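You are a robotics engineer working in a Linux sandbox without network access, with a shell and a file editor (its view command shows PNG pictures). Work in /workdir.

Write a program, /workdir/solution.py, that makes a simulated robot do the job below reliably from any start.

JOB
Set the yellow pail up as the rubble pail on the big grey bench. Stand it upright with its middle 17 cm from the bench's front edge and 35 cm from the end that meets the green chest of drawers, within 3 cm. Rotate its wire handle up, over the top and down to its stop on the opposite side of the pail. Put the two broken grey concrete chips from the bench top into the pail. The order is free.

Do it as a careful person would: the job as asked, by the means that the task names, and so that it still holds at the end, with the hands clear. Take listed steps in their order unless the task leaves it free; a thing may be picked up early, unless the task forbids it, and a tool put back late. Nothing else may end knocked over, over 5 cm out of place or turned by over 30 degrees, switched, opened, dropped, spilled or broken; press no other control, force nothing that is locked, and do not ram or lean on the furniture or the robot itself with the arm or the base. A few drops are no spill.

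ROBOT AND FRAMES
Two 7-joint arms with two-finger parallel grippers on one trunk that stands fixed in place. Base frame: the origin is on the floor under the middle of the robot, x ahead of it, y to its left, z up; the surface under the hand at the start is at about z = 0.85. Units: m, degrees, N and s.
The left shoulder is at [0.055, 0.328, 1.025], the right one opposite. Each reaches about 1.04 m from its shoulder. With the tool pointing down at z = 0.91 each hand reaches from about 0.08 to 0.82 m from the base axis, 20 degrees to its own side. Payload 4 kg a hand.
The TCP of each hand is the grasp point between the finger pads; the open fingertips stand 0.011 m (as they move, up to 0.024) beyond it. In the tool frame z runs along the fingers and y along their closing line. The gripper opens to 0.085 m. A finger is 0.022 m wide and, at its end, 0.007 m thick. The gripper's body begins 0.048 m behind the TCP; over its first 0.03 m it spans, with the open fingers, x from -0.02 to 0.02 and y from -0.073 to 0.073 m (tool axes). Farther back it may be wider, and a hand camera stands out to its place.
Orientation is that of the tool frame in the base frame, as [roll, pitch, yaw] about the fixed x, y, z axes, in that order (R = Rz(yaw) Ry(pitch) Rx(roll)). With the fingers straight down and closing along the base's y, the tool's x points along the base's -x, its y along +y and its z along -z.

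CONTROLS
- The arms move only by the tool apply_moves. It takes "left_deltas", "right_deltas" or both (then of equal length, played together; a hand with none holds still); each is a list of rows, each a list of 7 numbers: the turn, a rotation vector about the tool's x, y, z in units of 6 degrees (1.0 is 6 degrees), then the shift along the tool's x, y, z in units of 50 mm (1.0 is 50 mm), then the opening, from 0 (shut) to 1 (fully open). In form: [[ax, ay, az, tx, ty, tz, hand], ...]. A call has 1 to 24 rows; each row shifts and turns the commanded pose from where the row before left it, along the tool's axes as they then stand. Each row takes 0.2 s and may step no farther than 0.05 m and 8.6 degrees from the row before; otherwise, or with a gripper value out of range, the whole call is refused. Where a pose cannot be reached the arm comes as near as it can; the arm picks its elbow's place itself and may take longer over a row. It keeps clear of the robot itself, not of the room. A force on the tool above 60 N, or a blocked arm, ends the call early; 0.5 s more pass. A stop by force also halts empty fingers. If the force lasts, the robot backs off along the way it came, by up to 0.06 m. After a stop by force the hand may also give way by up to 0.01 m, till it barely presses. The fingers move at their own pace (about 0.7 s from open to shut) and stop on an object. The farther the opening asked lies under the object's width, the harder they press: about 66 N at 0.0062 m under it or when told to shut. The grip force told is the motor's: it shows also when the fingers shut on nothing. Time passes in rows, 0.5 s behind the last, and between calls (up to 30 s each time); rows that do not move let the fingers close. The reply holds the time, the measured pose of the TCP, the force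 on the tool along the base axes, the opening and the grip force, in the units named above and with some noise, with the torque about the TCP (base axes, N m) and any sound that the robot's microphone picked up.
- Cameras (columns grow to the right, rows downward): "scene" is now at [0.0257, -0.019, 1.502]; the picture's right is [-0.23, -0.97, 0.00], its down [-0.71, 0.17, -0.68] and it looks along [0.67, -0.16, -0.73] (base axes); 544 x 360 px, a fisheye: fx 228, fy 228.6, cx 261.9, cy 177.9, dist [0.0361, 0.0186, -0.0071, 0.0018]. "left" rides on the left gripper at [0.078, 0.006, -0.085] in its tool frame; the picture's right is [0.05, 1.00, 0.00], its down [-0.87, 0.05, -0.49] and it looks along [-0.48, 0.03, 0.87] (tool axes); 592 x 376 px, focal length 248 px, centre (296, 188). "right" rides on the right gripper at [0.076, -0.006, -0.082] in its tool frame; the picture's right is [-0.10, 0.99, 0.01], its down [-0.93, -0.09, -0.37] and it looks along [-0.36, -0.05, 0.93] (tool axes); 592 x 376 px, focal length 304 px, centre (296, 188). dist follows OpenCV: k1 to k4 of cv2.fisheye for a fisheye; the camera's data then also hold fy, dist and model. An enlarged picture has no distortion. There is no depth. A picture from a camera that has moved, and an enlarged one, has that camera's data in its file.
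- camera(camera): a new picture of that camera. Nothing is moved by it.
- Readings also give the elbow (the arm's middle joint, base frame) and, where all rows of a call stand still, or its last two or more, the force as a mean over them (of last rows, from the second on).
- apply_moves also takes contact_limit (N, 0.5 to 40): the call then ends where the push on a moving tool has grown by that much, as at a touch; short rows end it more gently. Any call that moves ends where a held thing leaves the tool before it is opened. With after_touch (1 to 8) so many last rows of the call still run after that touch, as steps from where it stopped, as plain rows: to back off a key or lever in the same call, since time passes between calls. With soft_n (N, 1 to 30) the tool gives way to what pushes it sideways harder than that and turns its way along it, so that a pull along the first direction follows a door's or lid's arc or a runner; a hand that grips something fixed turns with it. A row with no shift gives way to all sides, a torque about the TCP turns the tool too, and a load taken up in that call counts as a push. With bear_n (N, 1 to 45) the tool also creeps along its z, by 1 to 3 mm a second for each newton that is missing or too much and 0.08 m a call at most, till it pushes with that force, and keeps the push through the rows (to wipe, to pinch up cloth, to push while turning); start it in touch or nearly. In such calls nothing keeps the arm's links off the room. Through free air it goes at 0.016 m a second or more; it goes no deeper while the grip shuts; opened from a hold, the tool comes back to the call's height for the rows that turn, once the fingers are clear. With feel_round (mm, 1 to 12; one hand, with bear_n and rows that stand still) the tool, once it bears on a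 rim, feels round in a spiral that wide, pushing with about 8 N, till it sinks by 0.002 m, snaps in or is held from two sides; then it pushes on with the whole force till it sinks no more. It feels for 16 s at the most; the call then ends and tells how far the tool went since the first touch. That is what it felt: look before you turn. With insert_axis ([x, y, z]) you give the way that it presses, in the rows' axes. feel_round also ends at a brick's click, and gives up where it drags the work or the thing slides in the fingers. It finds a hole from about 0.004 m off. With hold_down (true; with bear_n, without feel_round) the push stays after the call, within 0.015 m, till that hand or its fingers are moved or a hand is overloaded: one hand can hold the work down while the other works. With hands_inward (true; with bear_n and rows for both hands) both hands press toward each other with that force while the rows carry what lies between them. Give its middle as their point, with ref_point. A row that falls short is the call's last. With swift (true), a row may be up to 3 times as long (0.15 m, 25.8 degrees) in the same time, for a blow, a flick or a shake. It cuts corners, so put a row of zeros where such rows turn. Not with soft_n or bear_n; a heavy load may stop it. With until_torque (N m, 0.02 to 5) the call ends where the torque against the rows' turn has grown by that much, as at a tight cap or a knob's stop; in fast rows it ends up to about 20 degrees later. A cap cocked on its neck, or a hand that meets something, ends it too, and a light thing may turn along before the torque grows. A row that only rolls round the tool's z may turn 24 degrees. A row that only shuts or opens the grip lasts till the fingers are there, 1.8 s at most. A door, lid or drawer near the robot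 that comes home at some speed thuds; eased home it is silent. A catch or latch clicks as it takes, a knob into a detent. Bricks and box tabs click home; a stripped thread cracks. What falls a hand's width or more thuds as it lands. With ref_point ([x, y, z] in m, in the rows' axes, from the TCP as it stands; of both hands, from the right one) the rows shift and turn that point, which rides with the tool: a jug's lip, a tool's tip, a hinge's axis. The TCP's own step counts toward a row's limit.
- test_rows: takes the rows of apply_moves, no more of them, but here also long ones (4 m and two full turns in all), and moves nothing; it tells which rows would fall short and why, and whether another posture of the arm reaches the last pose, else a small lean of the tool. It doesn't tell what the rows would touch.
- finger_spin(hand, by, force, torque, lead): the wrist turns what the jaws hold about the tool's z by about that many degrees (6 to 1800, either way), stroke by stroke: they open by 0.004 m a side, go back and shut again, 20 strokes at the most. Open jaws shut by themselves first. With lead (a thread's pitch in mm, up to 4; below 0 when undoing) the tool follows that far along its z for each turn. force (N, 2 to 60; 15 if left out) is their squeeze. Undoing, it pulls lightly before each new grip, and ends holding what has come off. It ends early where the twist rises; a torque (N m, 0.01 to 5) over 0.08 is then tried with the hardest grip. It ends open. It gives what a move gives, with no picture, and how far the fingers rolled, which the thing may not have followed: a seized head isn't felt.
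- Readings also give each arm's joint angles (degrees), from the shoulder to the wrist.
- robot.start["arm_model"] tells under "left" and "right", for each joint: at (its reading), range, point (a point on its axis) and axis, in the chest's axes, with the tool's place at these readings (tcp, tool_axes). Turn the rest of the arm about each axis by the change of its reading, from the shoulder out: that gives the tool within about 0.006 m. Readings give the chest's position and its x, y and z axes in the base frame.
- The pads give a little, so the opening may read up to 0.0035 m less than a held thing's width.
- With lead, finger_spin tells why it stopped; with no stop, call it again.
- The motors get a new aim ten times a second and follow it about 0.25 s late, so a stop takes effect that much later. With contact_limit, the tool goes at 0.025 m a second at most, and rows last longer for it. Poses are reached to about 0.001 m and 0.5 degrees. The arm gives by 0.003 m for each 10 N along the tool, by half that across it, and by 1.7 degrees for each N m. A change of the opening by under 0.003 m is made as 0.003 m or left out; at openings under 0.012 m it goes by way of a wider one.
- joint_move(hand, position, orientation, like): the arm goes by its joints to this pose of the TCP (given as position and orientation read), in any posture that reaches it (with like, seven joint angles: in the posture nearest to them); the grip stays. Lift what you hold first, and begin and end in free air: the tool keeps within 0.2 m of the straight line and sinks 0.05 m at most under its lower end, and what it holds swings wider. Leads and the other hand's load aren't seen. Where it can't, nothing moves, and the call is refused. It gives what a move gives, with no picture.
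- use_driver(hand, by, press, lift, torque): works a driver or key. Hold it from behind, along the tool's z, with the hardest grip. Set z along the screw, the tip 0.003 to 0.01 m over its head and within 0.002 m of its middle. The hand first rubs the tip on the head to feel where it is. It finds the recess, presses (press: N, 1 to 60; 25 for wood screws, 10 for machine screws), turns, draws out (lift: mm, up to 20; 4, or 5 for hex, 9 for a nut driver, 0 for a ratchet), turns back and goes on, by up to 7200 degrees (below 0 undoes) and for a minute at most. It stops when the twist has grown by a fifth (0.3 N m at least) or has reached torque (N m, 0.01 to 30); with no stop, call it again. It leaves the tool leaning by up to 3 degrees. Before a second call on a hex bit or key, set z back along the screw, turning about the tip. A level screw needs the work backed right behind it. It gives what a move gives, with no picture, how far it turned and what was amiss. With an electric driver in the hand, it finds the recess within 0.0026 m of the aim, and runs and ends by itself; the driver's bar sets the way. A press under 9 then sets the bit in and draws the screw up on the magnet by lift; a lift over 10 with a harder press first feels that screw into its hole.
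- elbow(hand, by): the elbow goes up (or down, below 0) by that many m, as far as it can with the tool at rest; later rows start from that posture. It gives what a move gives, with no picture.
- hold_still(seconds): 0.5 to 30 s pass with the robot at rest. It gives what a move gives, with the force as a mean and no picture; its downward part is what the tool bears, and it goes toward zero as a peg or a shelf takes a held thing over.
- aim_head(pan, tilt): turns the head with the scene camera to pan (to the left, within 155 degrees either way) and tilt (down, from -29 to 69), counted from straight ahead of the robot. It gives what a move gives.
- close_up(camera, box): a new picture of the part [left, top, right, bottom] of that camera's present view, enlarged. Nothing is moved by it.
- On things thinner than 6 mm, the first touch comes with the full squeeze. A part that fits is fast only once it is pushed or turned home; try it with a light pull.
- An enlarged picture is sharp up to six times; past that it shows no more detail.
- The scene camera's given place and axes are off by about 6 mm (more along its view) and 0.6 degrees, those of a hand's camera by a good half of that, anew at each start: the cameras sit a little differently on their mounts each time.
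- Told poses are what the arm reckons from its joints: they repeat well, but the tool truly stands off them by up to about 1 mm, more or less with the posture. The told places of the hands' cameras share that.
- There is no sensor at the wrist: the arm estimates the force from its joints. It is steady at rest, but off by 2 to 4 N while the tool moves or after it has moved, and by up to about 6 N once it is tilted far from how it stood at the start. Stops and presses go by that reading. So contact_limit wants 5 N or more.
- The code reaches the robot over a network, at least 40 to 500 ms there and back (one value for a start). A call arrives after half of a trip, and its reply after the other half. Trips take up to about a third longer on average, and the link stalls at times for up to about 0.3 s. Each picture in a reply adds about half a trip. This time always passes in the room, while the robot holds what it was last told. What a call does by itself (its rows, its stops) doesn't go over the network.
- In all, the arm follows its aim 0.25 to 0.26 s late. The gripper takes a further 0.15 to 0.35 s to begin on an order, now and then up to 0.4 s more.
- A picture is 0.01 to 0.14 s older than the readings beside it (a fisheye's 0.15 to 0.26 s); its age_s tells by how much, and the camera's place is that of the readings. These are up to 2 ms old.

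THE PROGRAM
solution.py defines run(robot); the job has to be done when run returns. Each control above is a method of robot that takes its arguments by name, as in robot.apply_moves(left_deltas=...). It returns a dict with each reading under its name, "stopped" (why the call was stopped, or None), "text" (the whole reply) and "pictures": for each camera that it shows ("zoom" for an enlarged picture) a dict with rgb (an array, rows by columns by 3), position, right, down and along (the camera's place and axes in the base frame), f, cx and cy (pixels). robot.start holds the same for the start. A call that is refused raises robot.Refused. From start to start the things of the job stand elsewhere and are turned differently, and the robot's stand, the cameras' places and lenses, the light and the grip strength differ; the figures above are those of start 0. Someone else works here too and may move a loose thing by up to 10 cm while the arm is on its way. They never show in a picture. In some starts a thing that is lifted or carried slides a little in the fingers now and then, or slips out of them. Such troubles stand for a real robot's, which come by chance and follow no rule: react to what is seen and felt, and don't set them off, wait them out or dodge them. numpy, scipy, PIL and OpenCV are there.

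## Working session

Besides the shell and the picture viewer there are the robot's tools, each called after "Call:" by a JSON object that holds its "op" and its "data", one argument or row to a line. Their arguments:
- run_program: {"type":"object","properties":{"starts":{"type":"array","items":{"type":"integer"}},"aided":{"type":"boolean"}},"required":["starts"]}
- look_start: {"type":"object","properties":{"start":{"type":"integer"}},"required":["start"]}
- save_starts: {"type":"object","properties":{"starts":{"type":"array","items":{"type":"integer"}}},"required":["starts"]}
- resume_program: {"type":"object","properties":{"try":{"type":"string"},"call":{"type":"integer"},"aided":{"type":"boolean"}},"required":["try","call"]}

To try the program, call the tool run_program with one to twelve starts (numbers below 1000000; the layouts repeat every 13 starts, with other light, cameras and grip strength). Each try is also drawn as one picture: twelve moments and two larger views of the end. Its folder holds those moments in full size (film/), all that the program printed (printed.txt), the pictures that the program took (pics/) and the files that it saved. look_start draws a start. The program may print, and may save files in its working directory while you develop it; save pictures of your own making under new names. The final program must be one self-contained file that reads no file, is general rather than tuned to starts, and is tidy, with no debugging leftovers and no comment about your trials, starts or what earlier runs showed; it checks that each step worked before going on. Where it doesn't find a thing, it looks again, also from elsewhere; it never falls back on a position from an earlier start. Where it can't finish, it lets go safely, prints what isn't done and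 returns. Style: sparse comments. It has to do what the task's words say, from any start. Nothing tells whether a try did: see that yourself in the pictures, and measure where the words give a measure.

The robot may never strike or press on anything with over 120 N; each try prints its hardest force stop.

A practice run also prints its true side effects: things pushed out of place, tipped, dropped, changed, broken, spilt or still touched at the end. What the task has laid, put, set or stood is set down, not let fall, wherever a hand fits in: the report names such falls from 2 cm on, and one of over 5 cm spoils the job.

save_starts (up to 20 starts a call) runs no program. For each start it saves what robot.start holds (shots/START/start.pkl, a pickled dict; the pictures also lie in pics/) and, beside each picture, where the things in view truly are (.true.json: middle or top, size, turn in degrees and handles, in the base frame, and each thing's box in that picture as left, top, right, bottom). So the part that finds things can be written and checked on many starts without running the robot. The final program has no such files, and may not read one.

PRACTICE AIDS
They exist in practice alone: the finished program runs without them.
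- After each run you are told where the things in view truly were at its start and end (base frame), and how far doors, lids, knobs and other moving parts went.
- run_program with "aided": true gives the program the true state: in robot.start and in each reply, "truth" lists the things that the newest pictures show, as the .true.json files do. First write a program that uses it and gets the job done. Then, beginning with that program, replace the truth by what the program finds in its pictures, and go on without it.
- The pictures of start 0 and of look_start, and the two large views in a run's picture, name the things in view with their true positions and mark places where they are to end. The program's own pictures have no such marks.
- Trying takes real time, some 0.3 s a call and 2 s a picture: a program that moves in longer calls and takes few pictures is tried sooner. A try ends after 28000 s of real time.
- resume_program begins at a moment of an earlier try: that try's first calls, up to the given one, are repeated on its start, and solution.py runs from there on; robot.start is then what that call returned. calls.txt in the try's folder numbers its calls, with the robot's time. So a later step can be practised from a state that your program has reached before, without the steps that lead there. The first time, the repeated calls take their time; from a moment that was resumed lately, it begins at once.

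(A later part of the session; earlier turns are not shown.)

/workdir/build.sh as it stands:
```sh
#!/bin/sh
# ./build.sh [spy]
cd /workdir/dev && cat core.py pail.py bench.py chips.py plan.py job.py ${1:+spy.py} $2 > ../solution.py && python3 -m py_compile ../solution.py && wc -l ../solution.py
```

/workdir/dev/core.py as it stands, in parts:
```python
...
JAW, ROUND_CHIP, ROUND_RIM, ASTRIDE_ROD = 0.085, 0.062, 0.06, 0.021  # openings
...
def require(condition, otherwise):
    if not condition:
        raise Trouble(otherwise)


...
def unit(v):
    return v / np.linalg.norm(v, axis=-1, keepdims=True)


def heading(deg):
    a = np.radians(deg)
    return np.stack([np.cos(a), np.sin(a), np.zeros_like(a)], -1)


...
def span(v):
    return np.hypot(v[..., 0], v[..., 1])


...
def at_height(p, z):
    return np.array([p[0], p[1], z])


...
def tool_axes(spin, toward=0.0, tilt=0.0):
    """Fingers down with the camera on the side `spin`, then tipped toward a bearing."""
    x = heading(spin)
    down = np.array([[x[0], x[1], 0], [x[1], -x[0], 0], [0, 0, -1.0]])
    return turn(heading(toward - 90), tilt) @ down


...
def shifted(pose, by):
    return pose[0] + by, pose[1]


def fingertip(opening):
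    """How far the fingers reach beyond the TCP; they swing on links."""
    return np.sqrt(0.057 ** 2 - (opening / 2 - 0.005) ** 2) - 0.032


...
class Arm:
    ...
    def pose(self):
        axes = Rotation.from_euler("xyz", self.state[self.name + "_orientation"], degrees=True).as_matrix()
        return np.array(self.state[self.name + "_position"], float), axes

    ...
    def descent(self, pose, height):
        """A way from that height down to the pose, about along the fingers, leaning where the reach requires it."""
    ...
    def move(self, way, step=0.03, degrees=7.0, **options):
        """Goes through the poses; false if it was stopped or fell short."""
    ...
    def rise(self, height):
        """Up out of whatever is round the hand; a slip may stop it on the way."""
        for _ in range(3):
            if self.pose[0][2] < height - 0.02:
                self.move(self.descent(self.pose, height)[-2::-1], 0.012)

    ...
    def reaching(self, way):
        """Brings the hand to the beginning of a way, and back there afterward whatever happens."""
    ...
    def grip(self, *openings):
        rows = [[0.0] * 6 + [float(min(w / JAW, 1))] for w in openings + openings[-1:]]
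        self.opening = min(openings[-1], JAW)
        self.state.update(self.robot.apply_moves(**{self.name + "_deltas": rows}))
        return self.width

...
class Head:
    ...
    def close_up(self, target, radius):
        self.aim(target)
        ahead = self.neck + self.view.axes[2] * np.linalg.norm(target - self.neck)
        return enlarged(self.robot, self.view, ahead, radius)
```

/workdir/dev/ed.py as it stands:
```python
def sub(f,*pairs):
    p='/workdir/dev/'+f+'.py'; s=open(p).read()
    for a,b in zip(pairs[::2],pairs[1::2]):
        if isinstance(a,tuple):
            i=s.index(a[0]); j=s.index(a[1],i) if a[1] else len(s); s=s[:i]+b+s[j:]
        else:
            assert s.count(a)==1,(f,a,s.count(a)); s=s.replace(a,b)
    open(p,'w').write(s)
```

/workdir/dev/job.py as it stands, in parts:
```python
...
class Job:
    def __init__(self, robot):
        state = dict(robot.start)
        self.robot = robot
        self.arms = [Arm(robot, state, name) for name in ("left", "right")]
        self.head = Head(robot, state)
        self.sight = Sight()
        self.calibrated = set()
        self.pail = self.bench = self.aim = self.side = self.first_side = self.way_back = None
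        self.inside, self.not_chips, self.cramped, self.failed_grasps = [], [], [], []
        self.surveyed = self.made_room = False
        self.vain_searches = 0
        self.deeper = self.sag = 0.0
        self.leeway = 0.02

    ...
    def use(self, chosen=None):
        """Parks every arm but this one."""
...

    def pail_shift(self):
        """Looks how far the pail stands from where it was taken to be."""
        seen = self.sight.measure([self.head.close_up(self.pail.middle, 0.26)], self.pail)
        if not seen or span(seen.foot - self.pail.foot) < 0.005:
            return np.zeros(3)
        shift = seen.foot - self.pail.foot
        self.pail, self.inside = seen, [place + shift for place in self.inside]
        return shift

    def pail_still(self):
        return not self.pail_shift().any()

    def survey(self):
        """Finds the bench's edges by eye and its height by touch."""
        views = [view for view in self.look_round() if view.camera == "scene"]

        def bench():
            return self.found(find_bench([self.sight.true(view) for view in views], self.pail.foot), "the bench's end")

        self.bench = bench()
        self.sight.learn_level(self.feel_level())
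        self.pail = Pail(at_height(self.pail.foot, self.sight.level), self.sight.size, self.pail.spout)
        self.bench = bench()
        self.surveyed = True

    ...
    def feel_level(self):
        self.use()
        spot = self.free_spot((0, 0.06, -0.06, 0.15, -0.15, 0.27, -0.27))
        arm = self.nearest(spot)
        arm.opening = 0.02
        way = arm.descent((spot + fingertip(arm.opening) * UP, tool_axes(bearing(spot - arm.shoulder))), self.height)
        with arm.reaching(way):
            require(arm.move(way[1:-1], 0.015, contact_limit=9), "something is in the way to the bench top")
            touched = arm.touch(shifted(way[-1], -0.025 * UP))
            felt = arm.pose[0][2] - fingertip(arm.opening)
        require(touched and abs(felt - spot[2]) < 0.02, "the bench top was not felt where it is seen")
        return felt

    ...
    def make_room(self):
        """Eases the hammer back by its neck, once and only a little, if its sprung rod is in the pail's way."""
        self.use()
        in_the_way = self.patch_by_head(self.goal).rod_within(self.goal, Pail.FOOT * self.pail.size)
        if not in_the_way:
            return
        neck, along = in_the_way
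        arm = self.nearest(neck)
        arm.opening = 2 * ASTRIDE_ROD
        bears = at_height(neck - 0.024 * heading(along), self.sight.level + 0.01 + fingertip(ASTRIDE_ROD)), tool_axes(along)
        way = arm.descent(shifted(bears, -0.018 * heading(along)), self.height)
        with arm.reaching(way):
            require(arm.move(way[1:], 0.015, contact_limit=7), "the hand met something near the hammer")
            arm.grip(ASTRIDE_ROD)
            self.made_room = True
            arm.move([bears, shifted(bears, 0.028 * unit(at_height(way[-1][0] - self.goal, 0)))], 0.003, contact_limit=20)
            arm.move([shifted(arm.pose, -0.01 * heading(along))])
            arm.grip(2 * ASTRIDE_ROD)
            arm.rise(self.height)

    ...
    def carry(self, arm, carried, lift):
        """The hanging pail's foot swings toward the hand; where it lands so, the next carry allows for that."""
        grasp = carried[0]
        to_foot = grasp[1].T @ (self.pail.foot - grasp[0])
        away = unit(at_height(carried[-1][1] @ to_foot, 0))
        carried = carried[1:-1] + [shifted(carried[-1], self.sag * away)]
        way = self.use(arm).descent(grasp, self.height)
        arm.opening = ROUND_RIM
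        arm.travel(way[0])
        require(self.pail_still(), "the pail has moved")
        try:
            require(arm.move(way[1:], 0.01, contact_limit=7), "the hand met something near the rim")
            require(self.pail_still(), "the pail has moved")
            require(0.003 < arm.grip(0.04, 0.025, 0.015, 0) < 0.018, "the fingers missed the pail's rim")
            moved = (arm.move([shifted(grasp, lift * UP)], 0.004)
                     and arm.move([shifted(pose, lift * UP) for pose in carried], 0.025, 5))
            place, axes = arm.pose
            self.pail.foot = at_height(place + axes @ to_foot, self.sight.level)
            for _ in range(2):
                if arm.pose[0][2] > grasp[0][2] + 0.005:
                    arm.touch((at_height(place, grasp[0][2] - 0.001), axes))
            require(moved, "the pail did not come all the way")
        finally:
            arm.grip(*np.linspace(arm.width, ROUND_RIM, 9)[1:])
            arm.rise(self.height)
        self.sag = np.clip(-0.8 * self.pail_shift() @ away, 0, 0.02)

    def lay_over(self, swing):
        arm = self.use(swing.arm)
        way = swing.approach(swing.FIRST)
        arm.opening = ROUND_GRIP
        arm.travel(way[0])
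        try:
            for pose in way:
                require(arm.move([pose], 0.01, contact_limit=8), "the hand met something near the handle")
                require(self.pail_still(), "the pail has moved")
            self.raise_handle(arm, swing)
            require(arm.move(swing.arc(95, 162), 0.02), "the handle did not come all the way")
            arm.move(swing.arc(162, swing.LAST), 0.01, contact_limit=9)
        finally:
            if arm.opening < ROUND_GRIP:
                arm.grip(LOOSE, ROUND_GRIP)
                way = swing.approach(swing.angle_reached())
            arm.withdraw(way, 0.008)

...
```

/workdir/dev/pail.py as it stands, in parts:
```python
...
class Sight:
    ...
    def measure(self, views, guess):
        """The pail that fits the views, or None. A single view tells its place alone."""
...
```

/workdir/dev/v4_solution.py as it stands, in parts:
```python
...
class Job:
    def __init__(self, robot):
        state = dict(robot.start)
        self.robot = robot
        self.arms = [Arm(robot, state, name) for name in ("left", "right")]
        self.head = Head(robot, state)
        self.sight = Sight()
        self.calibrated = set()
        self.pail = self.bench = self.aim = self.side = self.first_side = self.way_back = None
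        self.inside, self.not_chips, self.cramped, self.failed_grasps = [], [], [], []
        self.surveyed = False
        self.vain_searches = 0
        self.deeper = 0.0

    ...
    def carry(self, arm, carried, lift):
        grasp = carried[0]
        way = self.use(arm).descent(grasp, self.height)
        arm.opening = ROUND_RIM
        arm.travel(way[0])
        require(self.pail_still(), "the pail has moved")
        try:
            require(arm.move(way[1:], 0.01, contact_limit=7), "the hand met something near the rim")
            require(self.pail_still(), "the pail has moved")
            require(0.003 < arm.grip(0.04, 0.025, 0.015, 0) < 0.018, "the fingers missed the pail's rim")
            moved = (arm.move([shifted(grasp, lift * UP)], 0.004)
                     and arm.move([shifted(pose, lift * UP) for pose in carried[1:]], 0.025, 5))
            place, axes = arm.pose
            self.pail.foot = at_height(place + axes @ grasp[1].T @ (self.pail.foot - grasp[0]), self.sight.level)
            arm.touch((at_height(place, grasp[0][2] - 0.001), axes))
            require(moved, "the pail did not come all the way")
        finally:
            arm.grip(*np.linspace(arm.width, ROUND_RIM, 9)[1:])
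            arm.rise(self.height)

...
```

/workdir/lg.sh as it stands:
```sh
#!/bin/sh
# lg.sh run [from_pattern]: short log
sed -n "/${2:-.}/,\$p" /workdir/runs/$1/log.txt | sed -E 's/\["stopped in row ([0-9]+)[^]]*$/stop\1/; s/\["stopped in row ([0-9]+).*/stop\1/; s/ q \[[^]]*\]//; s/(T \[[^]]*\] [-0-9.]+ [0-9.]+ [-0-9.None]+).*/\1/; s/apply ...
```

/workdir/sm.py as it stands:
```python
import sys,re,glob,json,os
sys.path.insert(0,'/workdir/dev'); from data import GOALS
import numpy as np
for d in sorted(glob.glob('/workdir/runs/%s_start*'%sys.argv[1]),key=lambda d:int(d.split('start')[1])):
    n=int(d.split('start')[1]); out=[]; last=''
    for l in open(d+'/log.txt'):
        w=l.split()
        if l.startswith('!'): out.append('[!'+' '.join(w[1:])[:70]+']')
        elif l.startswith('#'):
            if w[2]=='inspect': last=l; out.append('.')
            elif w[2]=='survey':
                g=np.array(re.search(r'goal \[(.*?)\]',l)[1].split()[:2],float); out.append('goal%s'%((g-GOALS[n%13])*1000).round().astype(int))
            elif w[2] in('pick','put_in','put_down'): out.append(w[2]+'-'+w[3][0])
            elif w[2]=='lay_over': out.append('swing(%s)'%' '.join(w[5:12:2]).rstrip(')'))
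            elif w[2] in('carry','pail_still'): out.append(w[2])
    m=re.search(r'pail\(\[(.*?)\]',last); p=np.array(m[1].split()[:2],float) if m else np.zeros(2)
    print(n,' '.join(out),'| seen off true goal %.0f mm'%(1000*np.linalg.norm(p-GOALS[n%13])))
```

```bash
cd /workdir; python3 - <<'E'
exec(open('/workdir/dev/ed.py').read())
sub('job',
'self.deeper = self.sag = 0.0','self.deeper = 0.0',
('    def pail_shift(self):','    def survey'),'''    def pail_still(self):
        """Looks whether the pail stands where it was taken to be."""
        seen = self.sight.measure([self.head.close_up(self.pail.middle, 0.26)], self.pail)
        if not seen or span(seen.foot - self.pail.foot) < 0.005:
            return True
        self.pail, self.inside = seen, [place + seen.foot - self.pail.foot for place in self.inside]
        return False

''',
('''        """The hanging pail's foot''','        way = self.use(arm).descent(grasp'),'''        grasp = carried[0]
        to_foot = grasp[1].T @ (self.pail.foot - grasp[0])
''',
'for pose in carried], 0.025, 5))','for pose in carried[1:]], 0.025, 5))',
('            arm.grip(*np.linspace(arm.width, ROUND_RIM, 9)[1:])','    def lay_over'),'''            if arm.opening < ROUND_RIM:
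                arm.grip(arm.width + 0.004, arm.width + 0.008)
                arm.move([shifted(arm.pose, -0.005 * arm.pose[1][:, 2])])  # off the rim, or the fingers drag it along
                arm.grip(0.03, ROUND_RIM)
            arm.rise(self.height)

''',
('        bears = at_height(neck - 0.024','        with arm.reaching(way):\n            require(arm.move(way[1:], 0.015, contact_limit=7), "the hand met something near the hammer'),'''        low = self.sight.level + 0.01 + fingertip(ASTRIDE_ROD)
        bears = at_height(neck - 0.017 * heading(along), low), tool_axes(along)
        way = arm.descent(shifted(bears, -0.025 * heading(along)), self.height)
        away = unit(at_height(way[-1][0] - self.goal, 0))
''',
'shifted(bears, 0.028 * unit(at_height(way[-1][0] - self.goal, 0)))]','shifted(bears, 0.028 * away)]')
E
./build.sh spy; awk 'length>120' dev/{core,pail,bench,chips,plan,job}.py; grep -n "HAM" runs/028_start354/log.txt | cut -c1-260 | sed -n '1p;$p'
```

```text
1329 ../solution.py
84:  109 camera right T [0.61, 0.252, 0.994] 175.0 4 93.0 [0.876, -0.112, 0.861] [0.587, 0.252, 0.87] ('HAM', 'plunger', [0.74, 0.32, 0.873], None, None) ('HAM', ' hammer', [0.855, 0.421, 0.875], -139.0, 0)
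650:  785 close_up scene T [0.583, 0.248, 0.986] 173.0 0 93.0 [0.656, 0.286, 0.865] [0.631, 0.316, 0.864] ('HAM', 'plunger', [0.748, 0.316, 0.873], None, None)
```

Call:
{"op": "run_program", "data": {
  "starts": [354,309,302,328],
  "aided": true
}}

```text
start 354: the program ran to its end; ended at 470 s after 194 calls; force stops 0; side effects: none; picture: runs/032_start354/film.png
truly, at the start (base frame, m): bucket middle [0.613, -0.282, 0.986], turned -177.0 degrees; second bucket handle middle [0.606, -0.144, 1.097], turned to 93.0 degrees (shut 93.0, open -93.0); concrete chip middle [0.543, 0.062, 0.86], turned -123.0 degrees; rebound hammer plunger middle [0.726, 0.316, 0.873], slid to -0.0 (shut 0.0, open 0.06)
truly, at the end (base frame, m): bucket middle [0.614, 0.256, 0.986], turned 173.0 degrees; main bench top [0.905, -0.317, 0.848], turned -86.0 degrees; second bucket handle middle [0.598, 0.118, 1.097], turned to -93.0 degrees (shut 93.0, open -93.0); concrete chip middle [0.636, 0.279, 0.865], turned 69.0 degrees; concrete chip middle [0.589, 0.261, 0.864], turned -106.0 degrees
truly, parts that move: second bucket handle turns from 93 (shut) to -93 (open) degrees: 93 at the start, -93 to 93 on the way, -93 at the end; rebound hammer plunger slides from 0 (shut) to 60 (open) mm: -0 at the start, -0 to -0 on the way, -0 at the end; ultrasonic pulse tester sliding probe slides from 0 (shut) to 46 (open) mm: 0 at the start, 0 to 0 on the way, 0 at the end; bench scale tare button slides from 0 (shut) to 2 (open) mm: -0 at the start, -0 to -0 on the way, -0 at the end; cube height gauge jaw slides from 0 (shut) to 80 (open) mm: 0.3 at the start, 0.3 to 0.3 on the way, 0.3 at the end
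The pail stands in its place, with its handle laid over and both chips in it.

start 309: the program ran to its end; ended at 439 s after 175 calls; force stops 0; side effects: none; picture: runs/032_start309/film.png
truly, at the start (base frame, m): bucket middle [0.714, -0.25, 0.969], turned 97.0 degrees; concrete chip middle [0.634, -0.033, 0.859], turned -83.0 degrees; concrete chip middle [0.488, 0.087, 0.858], turned 92.0 degrees; probe thermometer middle [0.515, -0.688, 0.856], turned -112.0 degrees; mould of fresh concrete middle [0.817, -0.519, 0.902], turned -84.0 degrees
truly, at the end (base frame, m): bucket middle [0.623, 0.269, 0.969], turned 173.0 degrees; main bench top [0.863, -0.332, 0.846], turned -90.0 degrees; second bucket handle middle [0.608, 0.147, 1.067], turned to -93.0 degrees (shut 93.0, open -93.0); concrete chip middle [0.633, 0.278, 0.863], turned 34.0 degrees; concrete chip middle [0.572, 0.229, 0.862], turned -169.0 degrees
truly, parts that move: second bucket handle turns from 93 (shut) to -93 (open) degrees: 93 at the start, -93 to 93 on the way, -93 at the end; rebound hammer plunger slides from 0 (shut) to 60 (open) mm: -0 at the start, -0 to -0 on the way, -0 at the end; ultrasonic pulse tester sliding probe slides from 0 (shut) to 46 (open) mm: 0 at the start, 0 to 0 on the way, 0 at the end; bench scale tare button slides from 0 (shut) to 2 (open) mm: -0 at the start, -0 to -0 on the way, -0 at the end
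The pail stands in its place, with its handle laid over and both chips in it.

start 302: the program ran to its end; ended at 511 s after 199 calls; force stops 0; side effects: none; picture: runs/032_start302/film.png
truly, at the start (base frame, m): bucket middle [0.613, -0.282, 0.986], turned -177.0 degrees; main bench top [0.905, -0.317, 0.848], turned -86.0 degrees; second bucket handle middle [0.606, -0.144, 1.097], turned to 93.0 degrees (shut 93.0, open -93.0); concrete chip middle [0.876, -0.112, 0.861], turned -153.0 degrees; concrete chip middle [0.543, 0.062, 0.86], turned -123.0 degrees; rebound hammer plunger middle [0.726, 0.316, 0.873], slid to -0.0 (shut 0.0, open 0.06)
truly, at the end (base frame, m): bucket middle [0.609, 0.266, 0.986], turned 179.0 degrees; main bench top [0.905, -0.317, 0.848], turned -86.0 degrees; second bucket handle middle [0.607, 0.128, 1.097], turned to -93.0 degrees (shut 93.0, open -93.0); concrete chip middle [0.628, 0.285, 0.865], turned 43.0 degrees; concrete chip middle [0.582, 0.273, 0.864], turned -119.0 degrees
truly, parts that move: second bucket handle turns from 93 (shut) to -93 (open) degrees: 93 at the start, -93 to 93 on the way, -93 at the end; rebound hammer plunger slides from 0 (shut) to 60 (open) mm: -0 at the start, -0 to -0 on the way, -0 at the end; ultrasonic pulse tester sliding probe slides from 0 (shut) to 46 (open) mm: 0 at the start, 0 to 0 on the way, 0 at the end; bench scale tare button slides from 0 (shut) to 2 (open) mm: -0 at the start, -0 to -0 on the way, -0 at the end; cube height gauge jaw slides from 0 (shut) to 80 (open) mm: 0.3 at the start, 0.3 to 0.3 on the way, 0.3 at the end
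The pail stands in its place, with its handle laid over and both chips in it.

start 328: the program ran to its end; ended at 519 s after 208 calls; force stops 0; side effects: none; picture: runs/032_start328/film.png
truly, at the start (base frame, m): bucket middle [0.613, -0.282, 0.986], turned -177.0 degrees; second bucket handle middle [0.606, -0.144, 1.097], turned to 93.0 degrees (shut 93.0, open -93.0); concrete chip middle [0.543, 0.062, 0.86], turned -123.0 degrees; rebound hammer plunger middle [0.726, 0.316, 0.873], slid to -0.0 (shut 0.0, open 0.06)
truly, at the end (base frame, m): bucket middle [0.61, 0.257, 0.986], turned 178.0 degrees; main bench top [0.905, -0.317, 0.848], turned -86.0 degrees; second bucket handle middle [0.605, 0.119, 1.097], turned to -93.0 degrees (shut 93.0, open -93.0); concrete chip middle [0.613, 0.315, 0.865], turned 103.0 degrees; concrete chip middle [0.586, 0.26, 0.864], turned -120.0 degrees
truly, parts that move: second bucket handle turns from 93 (shut) to -93 (open) degrees: 93 at the start, -93 to 93 on the way, -93 at the end; rebound hammer plunger slides from 0 (shut) to 60 (open) mm: -0 at the start, -0 to -0 on the way, -0 at the end; ultrasonic pulse tester sliding probe slides from 0 (shut) to 46 (open) mm: 0 at the start, 0 to 0 on the way, 0 at the end; bench scale tare button slides from 0 (shut) to 2 (open) mm: -0 at the start, -0 to -0 on the way, -0 at the end; cube height gauge jaw slides from 0 (shut) to 80 (open) mm: 0.3 at the start, 0.3 to 0.3 on the way, 0.3 at the end
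The pail stands in its place, with its handle laid over and both chips in it.
```

```bash
cd /workdir; python3 sm.py 032; python3 cy.py 032; for s in 354 309 302 328; do echo $s; grep -o "('HAM', '[a-z ]*', \[[^)]*)" runs/032_start$s/log.txt | awk '!a[$0]++' | tr '\n' ' ' | cut -c1-700; echo; ./lg.sh 032_start$s | grep -B8 make_room | cut -c1-120 | sed -n 2,6p; done
```

```text
302 . goal[-3  1] pick-r put_in-r . carry . pick-l put_in-l . swing(48 0.0061 17 89) . | seen off true goal 17 mm
309 . goal[-2 -2] pick-r put_in-r . pick-r put_in-r . carry . swing(44 0.0040 18 82) . | seen off true goal 2 mm
328 . goal[-3 -3] pick-r put_in-r . . carry . pick-l put_in-l . swing(44 0.0045 15 88) . | seen off true goal 18 mm
354 . goal[-4  0] pick-r put_in-r . carry . pick-l put_in-l . swing(40 0.0046 15 84) . | seen off true goal 15 mm
032_start302 w 10.8>10.4>18.4>18.4 Fz lift -4.5 land dz 11.4      toward hand -0 side 1
032_start309 w 11.9>11.9>20.3>20.3 Fz lift -4.9 land dz 4.4      toward hand -3 side 1
032_start328 w 10.7>10.0>17.5>17.5 Fz lift -4.0 land dz 14.2      toward hand 4 side 6
032_start354 w 10.8>10.4>17.6>17.6 Fz lift -5.1 land dz 11.5      toward hand 6 side 3
354
('HAM', 'plunger', [0.726, 0.316, 0.873], None, None) ('HAM', 'plunger', [0.746, 0.325, 0.873], None, None) ('HAM', ' hammer', [0.861, 0.425, 0.875], -139.0, 0) 

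  82 212.5 l [0.7211 0.3161 0.882] F [-0.4 -0.4 0.2] w 0.0212  
  83 216.9 l [0.7605 0.3398 0.8818] F [-10.1 -7.3 2.2] w 0.0216  
  84 217.7 l [0.7588 0.3399 0.8819] F [4.6 -1.6 0.5] w 0.0216  
  85 219.5 l [0.7588 0.3397 0.8818] F [0.4 -1.4 0.5] w 0.0423  
  86 224.9 l [0.7571 0.3387 1.1614] F [-0.1 -1.3 -0.8] w 0.0423  
309
('HAM', 'plunger', [0.827, 0.344, 0.871], None, None) ('HAM', ' hammer', [0.867, 0.491, 0.873], -105.0, 0) 

  100 camera right T [0.714 -0.25 0.969] 97.0 0 93.0
  101 272.5 r [0.1668 -0.7299 1.2324] F [2.6 -2.3 0.6] w 0.0853  
  102 273.8 r [0.0801 -0.7187 1.2247] F [1.6 -0.7 1.5] w 0.0853  
  103 276.4 joint r [0.0814 -0.7196 1.2248] F [1.1 -0.5 0.3] w 0.0853  
  106 cu scene T [0.714 -0.25 0.969] 97.0 0 93.0
302
('HAM', 'plunger', [0.726, 0.316, 0.873], None, None) ('HAM', 'plunger', [0.749, 0.329, 0.873], None, None) ('HAM', ' hammer', [0.862, 0.431, 0.875], -138.0, 0) 

  85 231.9 l [0.7224 0.3174 0.8822] F [0.1 -0.2 0.1] w 0.0212  
  86 236.4 l [0.7644 0.3421 0.8813] F [-5.0 -5.5 -1.4] w 0.0208  
  87 237.3 l [0.7582 0.3407 0.8811] F [1.4 0.6 -1.4] w 0.0212  
  88 239.1 l [0.7586 0.3406 0.8821] F [1.7 0.6 -1.5] w 0.042  
  89 244.6 l [0.7584 0.3395 1.1626] F [1.9 -0.7 -2.4] w 0.042  
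328
('HAM', 'plunger', [0.726, 0.316, 0.873], None, None) ('HAM', 'plunger', [0.744, 0.325, 0.873], None, None) ('HAM', ' hammer', [0.859, 0.425, 0.875], -139.0, 0) 

  98 255.4 l [0.7187 0.3137 0.8834] F [-3.0 1.0 0.7] w 0.0208  
  99 259.9 l [0.7597 0.3384 0.8822] F [-12.1 -4.5 2.1] w 0.0208  
  100 260.9 l [0.7559 0.3372 0.8823] F [-2.5 0.8 0.5] w 0.0208  
  101 262.4 l [0.7559 0.337 0.8824] F [-2.3 0.8 0.6] w 0.0415  
  102 267.9 l [0.7556 0.3364 1.1596] F [-1.5 -0.1 0.8] w 0.0415  
```

```bash
cd /workdir && ./build.sh && cp solution.py dev/v6_solution.py && python3 - <<'E'
import ast,collections,re
s=open('solution.py').read(); t=ast.parse(s)
words=collections.Counter(re.findall(r'[A-Za-z_]\w*',s))
names=set()
for n in ast.walk(t):
    if isinstance(n,(ast.FunctionDef,ast.ClassDef)): names.add(n.name)
    elif isinstance(n,ast.Name) and isinstance(n.ctx,ast.Store): names.add(n.id)
    elif isinstance(n,ast.Attribute) and isinstance(n.ctx,ast.Store): names.add(n.attr)
    elif isinstance(n,ast.alias): names.add(n.asname or n.name)
print('once only:',[n for n in names if words[n]<2])
for f in ast.walk(t):
    if isinstance(f,ast.FunctionDef):
        st={n.id for n in ast.walk(f) if isinstance(n,ast.Name) and isinstance(n.ctx,ast.Store)}|{a.arg for a in f.args.args}
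        ld={n.id for n in ast.walk(f) if isinstance(n,ast.Name) and isinstance(n.ctx,ast.Load)}
        if st-ld-{'_','self'}: print(f.name,st-ld-{'_','self'})
E
grep -n "open(\|truth\|print(\|imwrite\|pickle\|json" solution.py; grep -n "#" solution.py | grep -v -- "-----"; awk 'length>120' solution.py; sed -n '/^def handle_side/,/^class Bench/p' solution.py | tail -8
```

```text
1244 ../solution.py
once only: ['run']
1234:            print("Trouble:", trouble)
1240:        print("The pail stands in its place, with its handle laid over and both chips in it.")
1244:    print("Not done:", "; ".join(job.left_to_do()) or "the last check")
15:FROM_FRONT, FROM_END = 0.17, 0.35  # the pail's place on the bench
16:JAW, ROUND_CHIP, ROUND_RIM, ASTRIDE_ROD = 0.085, 0.062, 0.06, 0.021  # openings
17:ROUND_GRIP, LOOSE, PINCH = 0.038, 0.028, 0.014  # openings for the handle
18:CHIP = 0.024  # a chip's height
20:SWING_EASE = 3  # degrees that the joints should have to spare for the handle
357:    foot: np.ndarray  # middle of its base
358:    size: float  # across the rim; its other measures are shares of this
359:    spout: float  # bearing
439:        self.known = np.r_[0.85, 0.28, np.zeros(18)]  # bench level, pail size, shift and turn of each camera
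528:    corner: np.ndarray  # on the top, where the front edge meets the chest of drawers
529:    inward: float  # bearing from the front edge to the back
560:        still_to_come = np.maximum(far - near, 0)  # tells the slab's lower edge from its upper one
580:    lengthwise: float  # bearing
581:    oblong: float  # length less width
670:        traits = [  # as seen, as usual for a chip, leeway
763:    lean: float  # of the fingers along the handle's axis
764:    bite: float  # how far the pads' corner reaches past the grip's middle; it has to clear the rim
1158:                arm.move([shifted(arm.pose, -0.005 * arm.pose[1][:, 2])])  # off the rim, or the fingers drag it along
1193:            if arm.width < firm - loss:  # the round grip has crept toward the fingertips
        if telling.sum() > 25 and np.mean((wire == (across > 0))[telling]) > 0.85:
            return side
    return None

# ---------------------------------------------------------------- seeing the bench

@dataclass
class Bench:
```

```bash
cd /workdir && sed -i '1i\\' dev/bench.py && ./build.sh && cp solution.py dev/v6_solution.py && sed -n '/^def handle_side/,/^class Bench/p' solution.py | tail -8; md5sum solution.py
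```

```text
1245 ../solution.py
            return side
    return None


# ---------------------------------------------------------------- seeing the bench

@dataclass
class Bench:
dea0ce88aa499e47a71da54b349128f3  solution.py
```

Call:
{"op": "run_program", "data": {
  "starts": [400,401,402,403,404,405,406,407,408,409,410,411]
}}

```text
start 400: the program ran to its end; ended at 444 s after 175 calls; force stops 0; side effects: none; picture: runs/033_start400/film.png
truly, at the start (base frame, m): bucket middle [0.714, -0.25, 0.969], turned 97.0 degrees; concrete chip middle [0.634, -0.033, 0.859], turned -83.0 degrees; concrete chip middle [0.488, 0.087, 0.858], turned 92.0 degrees; probe thermometer middle [0.515, -0.688, 0.856], turned -112.0 degrees
truly, at the end (base frame, m): bucket middle [0.622, 0.268, 0.969], turned 174.0 degrees; main bench top [0.863, -0.332, 0.846], turned -90.0 degrees; second bucket handle middle [0.609, 0.145, 1.067], turned to -93.0 degrees (shut 93.0, open -93.0); concrete chip middle [0.668, 0.299, 0.863], turned 32.0 degrees; concrete chip middle [0.637, 0.255, 0.862], turned -162.0 degrees
truly, parts that move: second bucket handle turns from 93 (shut) to -93 (open) degrees: 93 at the start, -93 to 93 on the way, -93 at the end; rebound hammer plunger slides from 0 (shut) to 60 (open) mm: -0 at the start, -0 to -0 on the way, -0 at the end; ultrasonic pulse tester sliding probe slides from 0 (shut) to 46 (open) mm: 0 at the start, 0 to 0 on the way, 0 at the end; bench scale tare button slides from 0 (shut) to 2 (open) mm: -0 at the start, -0 to -0 on the way, -0 at the end
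The pail stands in its place, with its handle laid over and both chips in it.

start 401: the program ran to its end; ended at 466 s after 189 calls; force stops 0; side effects: none; picture: runs/033_start401/film.png
truly, at the start (base frame, m): bucket middle [0.582, -0.282, 0.991], turned -156.0 degrees; second bucket handle middle [0.526, -0.153, 1.104], turned to 93.0 degrees (shut 93.0, open -93.0); concrete chip middle [0.633, -0.085, 0.862], turned -23.0 degrees; rebound hammer plunger middle [0.633, 0.389, 0.876], slid to -0.0 (shut 0.0, open 0.06); probe thermometer middle [0.477, -0.661, 0.861], turned -113.0 degrees
truly, at the end (base frame, m): bucket middle [0.561, 0.249, 0.991], turned 176.0 degrees; main bench top [0.834, -0.327, 0.851], turned -86.0 degrees; second bucket handle middle [0.552, 0.109, 1.104], turned to -93.0 degrees (shut 93.0, open -93.0); concrete chip middle [0.582, 0.22, 0.867], turned -20.0 degrees; concrete chip middle [0.564, 0.277, 0.866], turned -174.0 degrees
truly, parts that move: second bucket handle turns from 93 (shut) to -93 (open) degrees: 93 at the start, -93 to 93 on the way, -93 at the end; rebound hammer plunger slides from 0 (shut) to 60 (open) mm: -0 at the start, -0 to -0 on the way, -0 at the end; ultrasonic pulse tester sliding probe slides from 0 (shut) to 46 (open) mm: 0 at the start, 0 to 0 on the way, 0 at the end; bench scale tare button slides from 0 (shut) to 2 (open) mm: -0 at the start, -0 to -0 on the way, -0 at the end; cube height gauge jaw slides from 0 (shut) to 80 (open) mm: 0.3 at the start, 0.3 to 0.3 on the way, 0.3 at the end; ultrasonic pulse tester pulse button slides from 0 (shut) to 4 (open) mm: -0 at the start, -0 to -0 on the way, -0 at the end
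The pail stands in its place, with its handle laid over and both chips in it.

start 402: the program ran to its end; ended at 472 s after 173 calls; force stops 0; side effects: none; picture: runs/033_start402/film.png
truly, at the start (base frame, m): bucket middle [0.525, -0.439, 0.979], turned 166.0 degrees; main bench top [0.822, -0.403, 0.84], turned -91.0 degrees; second bucket handle middle [0.559, -0.304, 1.09], turned to 93.0 degrees (shut 93.0, open -93.0); concrete chip middle [0.67, -0.013, 0.853], turned 20.0 degrees; concrete chip middle [0.609, 0.006, 0.852], turned -52.0 degrees; probe thermometer middle [0.465, -0.715, 0.85], turned -91.0 degrees
truly, at the end (base frame, m): bucket middle [0.602, 0.19, 0.979], turned 171.0 degrees; main bench top [0.822, -0.403, 0.84], turned -91.0 degrees; second bucket handle middle [0.581, 0.053, 1.09], turned to -93.0 degrees (shut 93.0, open -93.0); concrete chip middle [0.606, 0.234, 0.857], turned -104.0 degrees; concrete chip middle [0.578, 0.193, 0.856], turned -31.0 degrees
truly, parts that move: second bucket handle turns from 93 (shut) to -93 (open) degrees: 93 at the start, -93 to 93 on the way, -93 at the end; rebound hammer plunger slides from 0 (shut) to 60 (open) mm: -0 at the start, -0 to -0 on the way, -0 at the end; ultrasonic pulse tester sliding probe slides from 0 (shut) to 46 (open) mm: 0 at the start, 0 to 0 on the way, 0 at the end; bench scale tare button slides from 0 (shut) to 2 (open) mm: -0 at the start, -0 to -0 on the way, -0 at the end
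The pail stands in its place, with its handle laid over and both chips in it.

start 403: the program ran to its end; ended at 539 s after 188 calls; force stops 0; side effects: none; picture: runs/033_start403/film.png
truly, at the start (base frame, m): bucket middle [0.5, -0.403, 0.986], turned -12.0 degrees; second bucket handle middle [0.473, -0.537, 1.094], turned to 93.0 degrees (shut 93.0, open -93.0); concrete chip middle [0.659, -0.113, 0.862], turned 96.0 degrees; concrete chip middle [0.619, -0.217, 0.862], turned -10.0 degrees; rebound hammer plunger middle [0.717, 0.189, 0.875], slid to -0.0 (shut 0.0, open 0.06); probe thermometer middle [0.397, -0.705, 0.86], turned -107.0 degrees; rebound hammer middle [0.841, 0.278, 0.877], turned -144.0 degrees
truly, at the end (base frame, m): bucket middle [0.574, 0.178, 0.986], turned -5.0 degrees; main bench top [0.771, -0.445, 0.85], turned -96.0 degrees; second bucket handle middle [0.585, 0.314, 1.094], turned to -93.0 degrees (shut 93.0, open -93.0); concrete chip middle [0.555, 0.181, 0.866], turned 1.0 degrees; concrete chip middle [0.575, 0.223, 0.866], turned -123.0 degrees
truly, parts that move: second bucket handle turns from 93 (shut) to -93 (open) degrees: 93 at the start, -93 to 93 on the way, -93 at the end; rebound hammer plunger slides from 0 (shut) to 60 (open) mm: -0 at the start, -0 to -0 on the way, -0 at the end; ultrasonic pulse tester sliding probe slides from 0 (shut) to 46 (open) mm: 0 at the start, 0 to 0 on the way, 0 at the end; bench scale tare button slides from 0 (shut) to 2 (open) mm: -0 at the start, -0 to -0 on the way, -0 at the end; cube height gauge jaw slides from 0 (shut) to 80 (open) mm: 0.3 at the start, 0.3 to 0.3 on the way, 0.3 at the end
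The pail stands in its place, with its handle laid over and both chips in it.

start 404: the program ran to its end; ended at 524 s after 189 calls; force stops 0; side effects: none; picture: runs/033_start404/film.png
truly, at the start (base frame, m): bucket middle [0.649, -0.175, 0.981], turned -15.0 degrees; second bucket handle middle [0.615, -0.303, 1.087], turned to 93.0 degrees (shut 93.0, open -93.0); concrete chip middle [0.829, 0.058, 0.862], turned -108.0 degrees; concrete chip middle [0.674, -0.006, 0.861], turned 11.0 degrees; probe thermometer middle [0.513, -0.592, 0.858], turned -141.0 degrees; rebound hammer plunger middle [0.697, 0.362, 0.874], slid to -0.0 (shut 0.0, open 0.06); mould of fresh concrete middle [0.839, -0.462, 0.905], turned -83.0 degrees
truly, at the end (base frame, m): bucket middle [0.579, 0.319, 0.981], turned 9.0 degrees; main bench top [0.865, -0.263, 0.848], turned -85.0 degrees; second bucket handle middle [0.559, 0.45, 1.087], turned to -93.0 degrees (shut 93.0, open -93.0); concrete chip middle [0.545, 0.32, 0.866], turned -100.0 degrees; concrete chip middle [0.606, 0.315, 0.865], turned -72.0 degrees
truly, parts that move: second bucket handle turns from 93 (shut) to -93 (open) degrees: 93 at the start, -93 to 93 on the way, -93 at the end; rebound hammer plunger slides from 0 (shut) to 60 (open) mm: -0 at the start, -0 to -0 on the way, -0 at the end; ultrasonic pulse tester sliding probe slides from 0 (shut) to 46 (open) mm: 0 at the start, 0 to 0 on the way, 0 at the end; bench scale tare button slides from 0 (shut) to 2 (open) mm: -0 at the start, -0 to -0 on the way, -0 at the end; cube height gauge jaw slides from 0 (shut) to 80 (open) mm: 0.3 at the start, 0.3 to 0.3 on the way, 0.3 at the end; ultrasonic pulse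 tester pulse button slides from 0 (shut) to 4 (open) mm: -0 at the start, -0 to -0 on the way, -0 at the end
The pail stands in its place, with its handle laid over and both chips in it.

start 405: the program ran to its end; ended at 473 s after 224 calls; force stops 0; side effects: none; picture: runs/033_start405/film.png
truly, at the start (base frame, m): bucket middle [0.501, -0.317, 0.987], turned 176.0 degrees; main bench top [0.779, -0.389, 0.846], turned -94.0 degrees; second bucket handle middle [0.511, -0.176, 1.1], turned to 93.0 degrees (shut 93.0, open -93.0); concrete chip middle [0.661, -0.131, 0.857], turned 178.0 degrees; rebound hammer plunger middle [0.681, 0.352, 0.871], slid to -0.0 (shut 0.0, open 0.06); probe thermometer middle [0.381, -0.728, 0.856], turned -123.0 degrees
truly, at the end (base frame, m): bucket middle [0.583, 0.217, 0.987], turned 175.0 degrees; main bench top [0.779, -0.389, 0.846], turned -94.0 degrees; second bucket handle middle [0.569, 0.076, 1.1], turned to -93.0 degrees (shut 93.0, open -93.0); concrete chip middle [0.588, 0.191, 0.862], turned 95.0 degrees; concrete chip middle [0.557, 0.218, 0.861], turned -171.0 degrees
truly, parts that move: second bucket handle turns from 93 (shut) to -93 (open) degrees: 93 at the start, -93 to 93 on the way, -93 at the end; rebound hammer plunger slides from 0 (shut) to 60 (open) mm: -0 at the start, -0 to -0 on the way, -0 at the end; ultrasonic pulse tester sliding probe slides from 0 (shut) to 46 (open) mm: 0 at the start, 0 to 0 on the way, 0 at the end; bench scale tare button slides from 0 (shut) to 2 (open) mm: -0 at the start, -0 to -0 on the way, -0 at the end; cube height gauge jaw slides from 0 (shut) to 80 (open) mm: 0.3 at the start, 0.3 to 0.3 on the way, 0.3 at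 the end
The pail stands in its place, with its handle laid over and both chips in it.

start 406: the program ran to its end; ended at 504 s after 201 calls; force stops 0; side effects: none; picture: runs/033_start406/film.png
truly, at the start (base frame, m): bucket middle [0.613, -0.282, 0.986], turned -177.0 degrees; second bucket handle middle [0.606, -0.144, 1.097], turned to 93.0 degrees (shut 93.0, open -93.0); concrete chip middle [0.876, -0.112, 0.861], turned -153.0 degrees; concrete chip middle [0.543, 0.062, 0.86], turned -123.0 degrees; rebound hammer plunger middle [0.726, 0.316, 0.873], slid to -0.0 (shut 0.0, open 0.06)
truly, at the end (base frame, m): bucket middle [0.612, 0.262, 0.986], turned 179.0 degrees; main bench top [0.905, -0.317, 0.848], turned -86.0 degrees; second bucket handle middle [0.61, 0.124, 1.097], turned to -93.0 degrees (shut 93.0, open -93.0); concrete chip middle [0.616, 0.331, 0.865], turned 79.0 degrees; concrete chip middle [0.589, 0.264, 0.864], turned -117.0 degrees
truly, parts that move: second bucket handle turns from 93 (shut) to -93 (open) degrees: 93 at the start, -93 to 93 on the way, -93 at the end; rebound hammer plunger slides from 0 (shut) to 60 (open) mm: -0 at the start, -0 to 1.5 on the way, -0 at the end; ultrasonic pulse tester sliding probe slides from 0 (shut) to 46 (open) mm: 0 at the start, 0 to 0 on the way, 0 at the end; bench scale tare button slides from 0 (shut) to 2 (open) mm: -0 at the start, -0 to -0 on the way, -0 at the end; cube height gauge jaw slides from 0 (shut) to 80 (open) mm: 0.3 at the start, 0.3 to 0.3 on the way, 0.3 at the end
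The pail stands in its place, with its handle laid over and both chips in it.

start 407: the program ran to its end; ended at 455 s after 177 calls; force stops 0; side effects: none; picture: runs/033_start407/film.png
truly, at the start (base frame, m): bucket middle [0.629, -0.333, 0.969], turned -85.0 degrees; second bucket handle middle [0.503, -0.345, 1.07], turned to 93.0 degrees (shut 93.0, open -93.0); concrete chip middle [0.773, 0.048, 0.856], turned -75.0 degrees; concrete chip middle [0.648, -0.066, 0.855], turned 48.0 degrees
truly, at the end (base frame, m): bucket middle [0.59, 0.255, 0.969], turned -5.0 degrees; main bench top [0.889, -0.315, 0.843], turned -85.0 degrees; second bucket handle middle [0.6, 0.381, 1.07], turned to -93.0 degrees (shut 93.0, open -93.0); concrete chip middle [0.626, 0.281, 0.86], turned 113.0 degrees; concrete chip middle [0.588, 0.232, 0.859], turned 45.0 degrees
truly, parts that move: second bucket handle turns from 93 (shut) to -93 (open) degrees: 93 at the start, -93 to 93 on the way, -93 at the end; rebound hammer plunger slides from 0 (shut) to 60 (open) mm: -0 at the start, -0 to -0 on the way, -0 at the end; ultrasonic pulse tester sliding probe slides from 0 (shut) to 46 (open) mm: 0 at the start, 0 to 0 on the way, 0 at the end; bench scale tare button slides from 0 (shut) to 2 (open) mm: -0 at the start, -0 to -0 on the way, -0 at the end; cube height gauge jaw slides from 0 (shut) to 80 (open) mm: 0.3 at the start, 0.3 to 0.3 on the way, 0.3 at the end
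The pail stands in its place, with its handle laid over and both chips in it.

start 408: the simulator could not run this start; take another

start 409: the program ran to its end; ended at 425 s after 176 calls; force stops 0; side effects: none; picture: runs/033_start409/film.png
truly, at the start (base frame, m): bucket middle [0.637, -0.221, 0.982], turned -178.0 degrees; second bucket handle middle [0.632, -0.085, 1.09], turned to 93.0 degrees (shut 93.0, open -93.0); concrete chip middle [0.831, 0.077, 0.858], turned -48.0 degrees; concrete chip middle [0.63, -0.01, 0.857], turned 8.0 degrees; probe thermometer middle [0.541, -0.592, 0.855], turned -103.0 degrees
truly, at the end (base frame, m): bucket middle [0.627, 0.294, 0.982], turned -179.0 degrees; main bench top [0.898, -0.295, 0.845], turned -87.0 degrees; second bucket handle middle [0.628, 0.158, 1.09], turned to -93.0 degrees (shut 93.0, open -93.0); concrete chip middle [0.653, 0.221, 0.862], turned 89.0 degrees; concrete chip middle [0.614, 0.291, 0.862], turned -134.0 degrees
truly, parts that move: second bucket handle turns from 93 (shut) to -93 (open) degrees: 93 at the start, -93 to 93 on the way, -93 at the end; rebound hammer plunger slides from 0 (shut) to 60 (open) mm: -0 at the start, -0 to -0 on the way, -0 at the end; ultrasonic pulse tester sliding probe slides from 0 (shut) to 46 (open) mm: 0 at the start, 0 to 0 on the way, 0 at the end; bench scale tare button slides from 0 (shut) to 2 (open) mm: -0 at the start, -0 to -0 on the way, -0 at the end; cube height gauge jaw slides from 0 (shut) to 80 (open) mm: 0.3 at the start, 0.3 to 0.3 on the way, 0.3 at the end
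The pail stands in its place, with its handle laid over and both chips in it.

start 410: the program ran to its end; ended at 546 s after 200 calls; force stops 0; side effects: none; picture: runs/033_start410/film.png
truly, at the start (base frame, m): bucket middle [0.573, -0.268, 0.986], turned 88.0 degrees; concrete chip middle [0.806, -0.114, 0.859], turned -176.0 degrees; concrete chip middle [0.487, -0.079, 0.858], turned 94.0 degrees; probe thermometer middle [0.406, -0.666, 0.856], turned -131.0 degrees
truly, at the end (base frame, m): bucket middle [0.564, 0.206, 0.986], turned 177.0 degrees; main bench top [0.79, -0.396, 0.846], turned -91.0 degrees; second bucket handle middle [0.557, 0.066, 1.098], turned to -93.0 degrees (shut 93.0, open -93.0); concrete chip middle [0.559, 0.252, 0.863], turned 119.0 degrees; concrete chip middle [0.567, 0.186, 0.863], turned 115.0 degrees
truly, parts that move: second bucket handle turns from 93 (shut) to -93 (open) degrees: 93 at the start, -93 to 93 on the way, -93 at the end; rebound hammer plunger slides from 0 (shut) to 60 (open) mm: -0 at the start, -0 to -0 on the way, -0 at the end; ultrasonic pulse tester sliding probe slides from 0 (shut) to 46 (open) mm: 0 at the start, 0 to 0 on the way, 0 at the end; bench scale tare button slides from 0 (shut) to 2 (open) mm: -0 at the start, -0 to -0 on the way, -0 at the end; cube height gauge jaw slides from 0 (shut) to 80 (open) mm: 0.3 at the start, 0.3 to 0.3 on the way, 0.3 at the end; ultrasonic pulse tester pulse button slides from 0 (shut) to 4 (open) mm: -0 at the start, -0 to -0 on the way, -0 at the end
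The pail stands in its place, with its handle laid over and both chips in it.

start 411: the program ran to its end; ended at 450 s after 199 calls; force stops 0; side effects: none; picture: runs/033_start411/film.png
truly, at the start (base frame, m): bucket middle [0.599, 0.176, 0.979], turned 109.0 degrees; concrete chip middle [0.504, 0.431, 0.857], turned -32.0 degrees; concrete chip middle [0.305, 0.307, 0.857], turned 28.0 degrees; mould oil pot middle [0.615, 0.567, 0.867], turned -59.0 degrees
truly, at the end (base frame, m): bucket middle [0.27, 0.541, 0.979], turned 172.0 degrees; main bench top [0.851, 0.245, 0.844], turned -50.0 degrees; second bucket handle middle [0.251, 0.407, 1.086], turned to -93.0 degrees (shut 93.0, open -93.0); concrete chip middle [0.273, 0.535, 0.861], turned 38.0 degrees; concrete chip middle [0.251, 0.575, 0.861], turned -59.0 degrees; rebound hammer middle [0.334, 0.829, 0.871], turned -26.0 degrees
truly, parts that move: cube height gauge jaw slides from 0 (shut) to 80 (open) mm: 0.3 at the start, 0.3 to 0.3 on the way, 0.3 at the end; second bucket handle turns from 93 (shut) to -93 (open) degrees: 93 at the start, -93 to 93 on the way, -93 at the end; rebound hammer plunger slides from 0 (shut) to 60 (open) mm: -0 at the start, -0 to -0 on the way, -0 at the end; ultrasonic pulse tester sliding probe slides from 0 (shut) to 46 (open) mm: 0 at the start, 0 to 0 on the way, 0 at the end
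The pail stands in its place, with its handle laid over and both chips in it.
```

```bash
cd /workdir; ls runs/033_start403 runs/033_start403/film
```

```text
runs/033_start403:
calls.txt
film
film.png
pics
printed.txt
solution.py

runs/033_start403/film:
00_0s.png
01_29s.png
02_46s.png
03_68s.png
04_99s.png
05_131s.png
06_170s.png
07_222s.png
08_292s.png
09_377s.png
10_450s.png
11_539s.png
```

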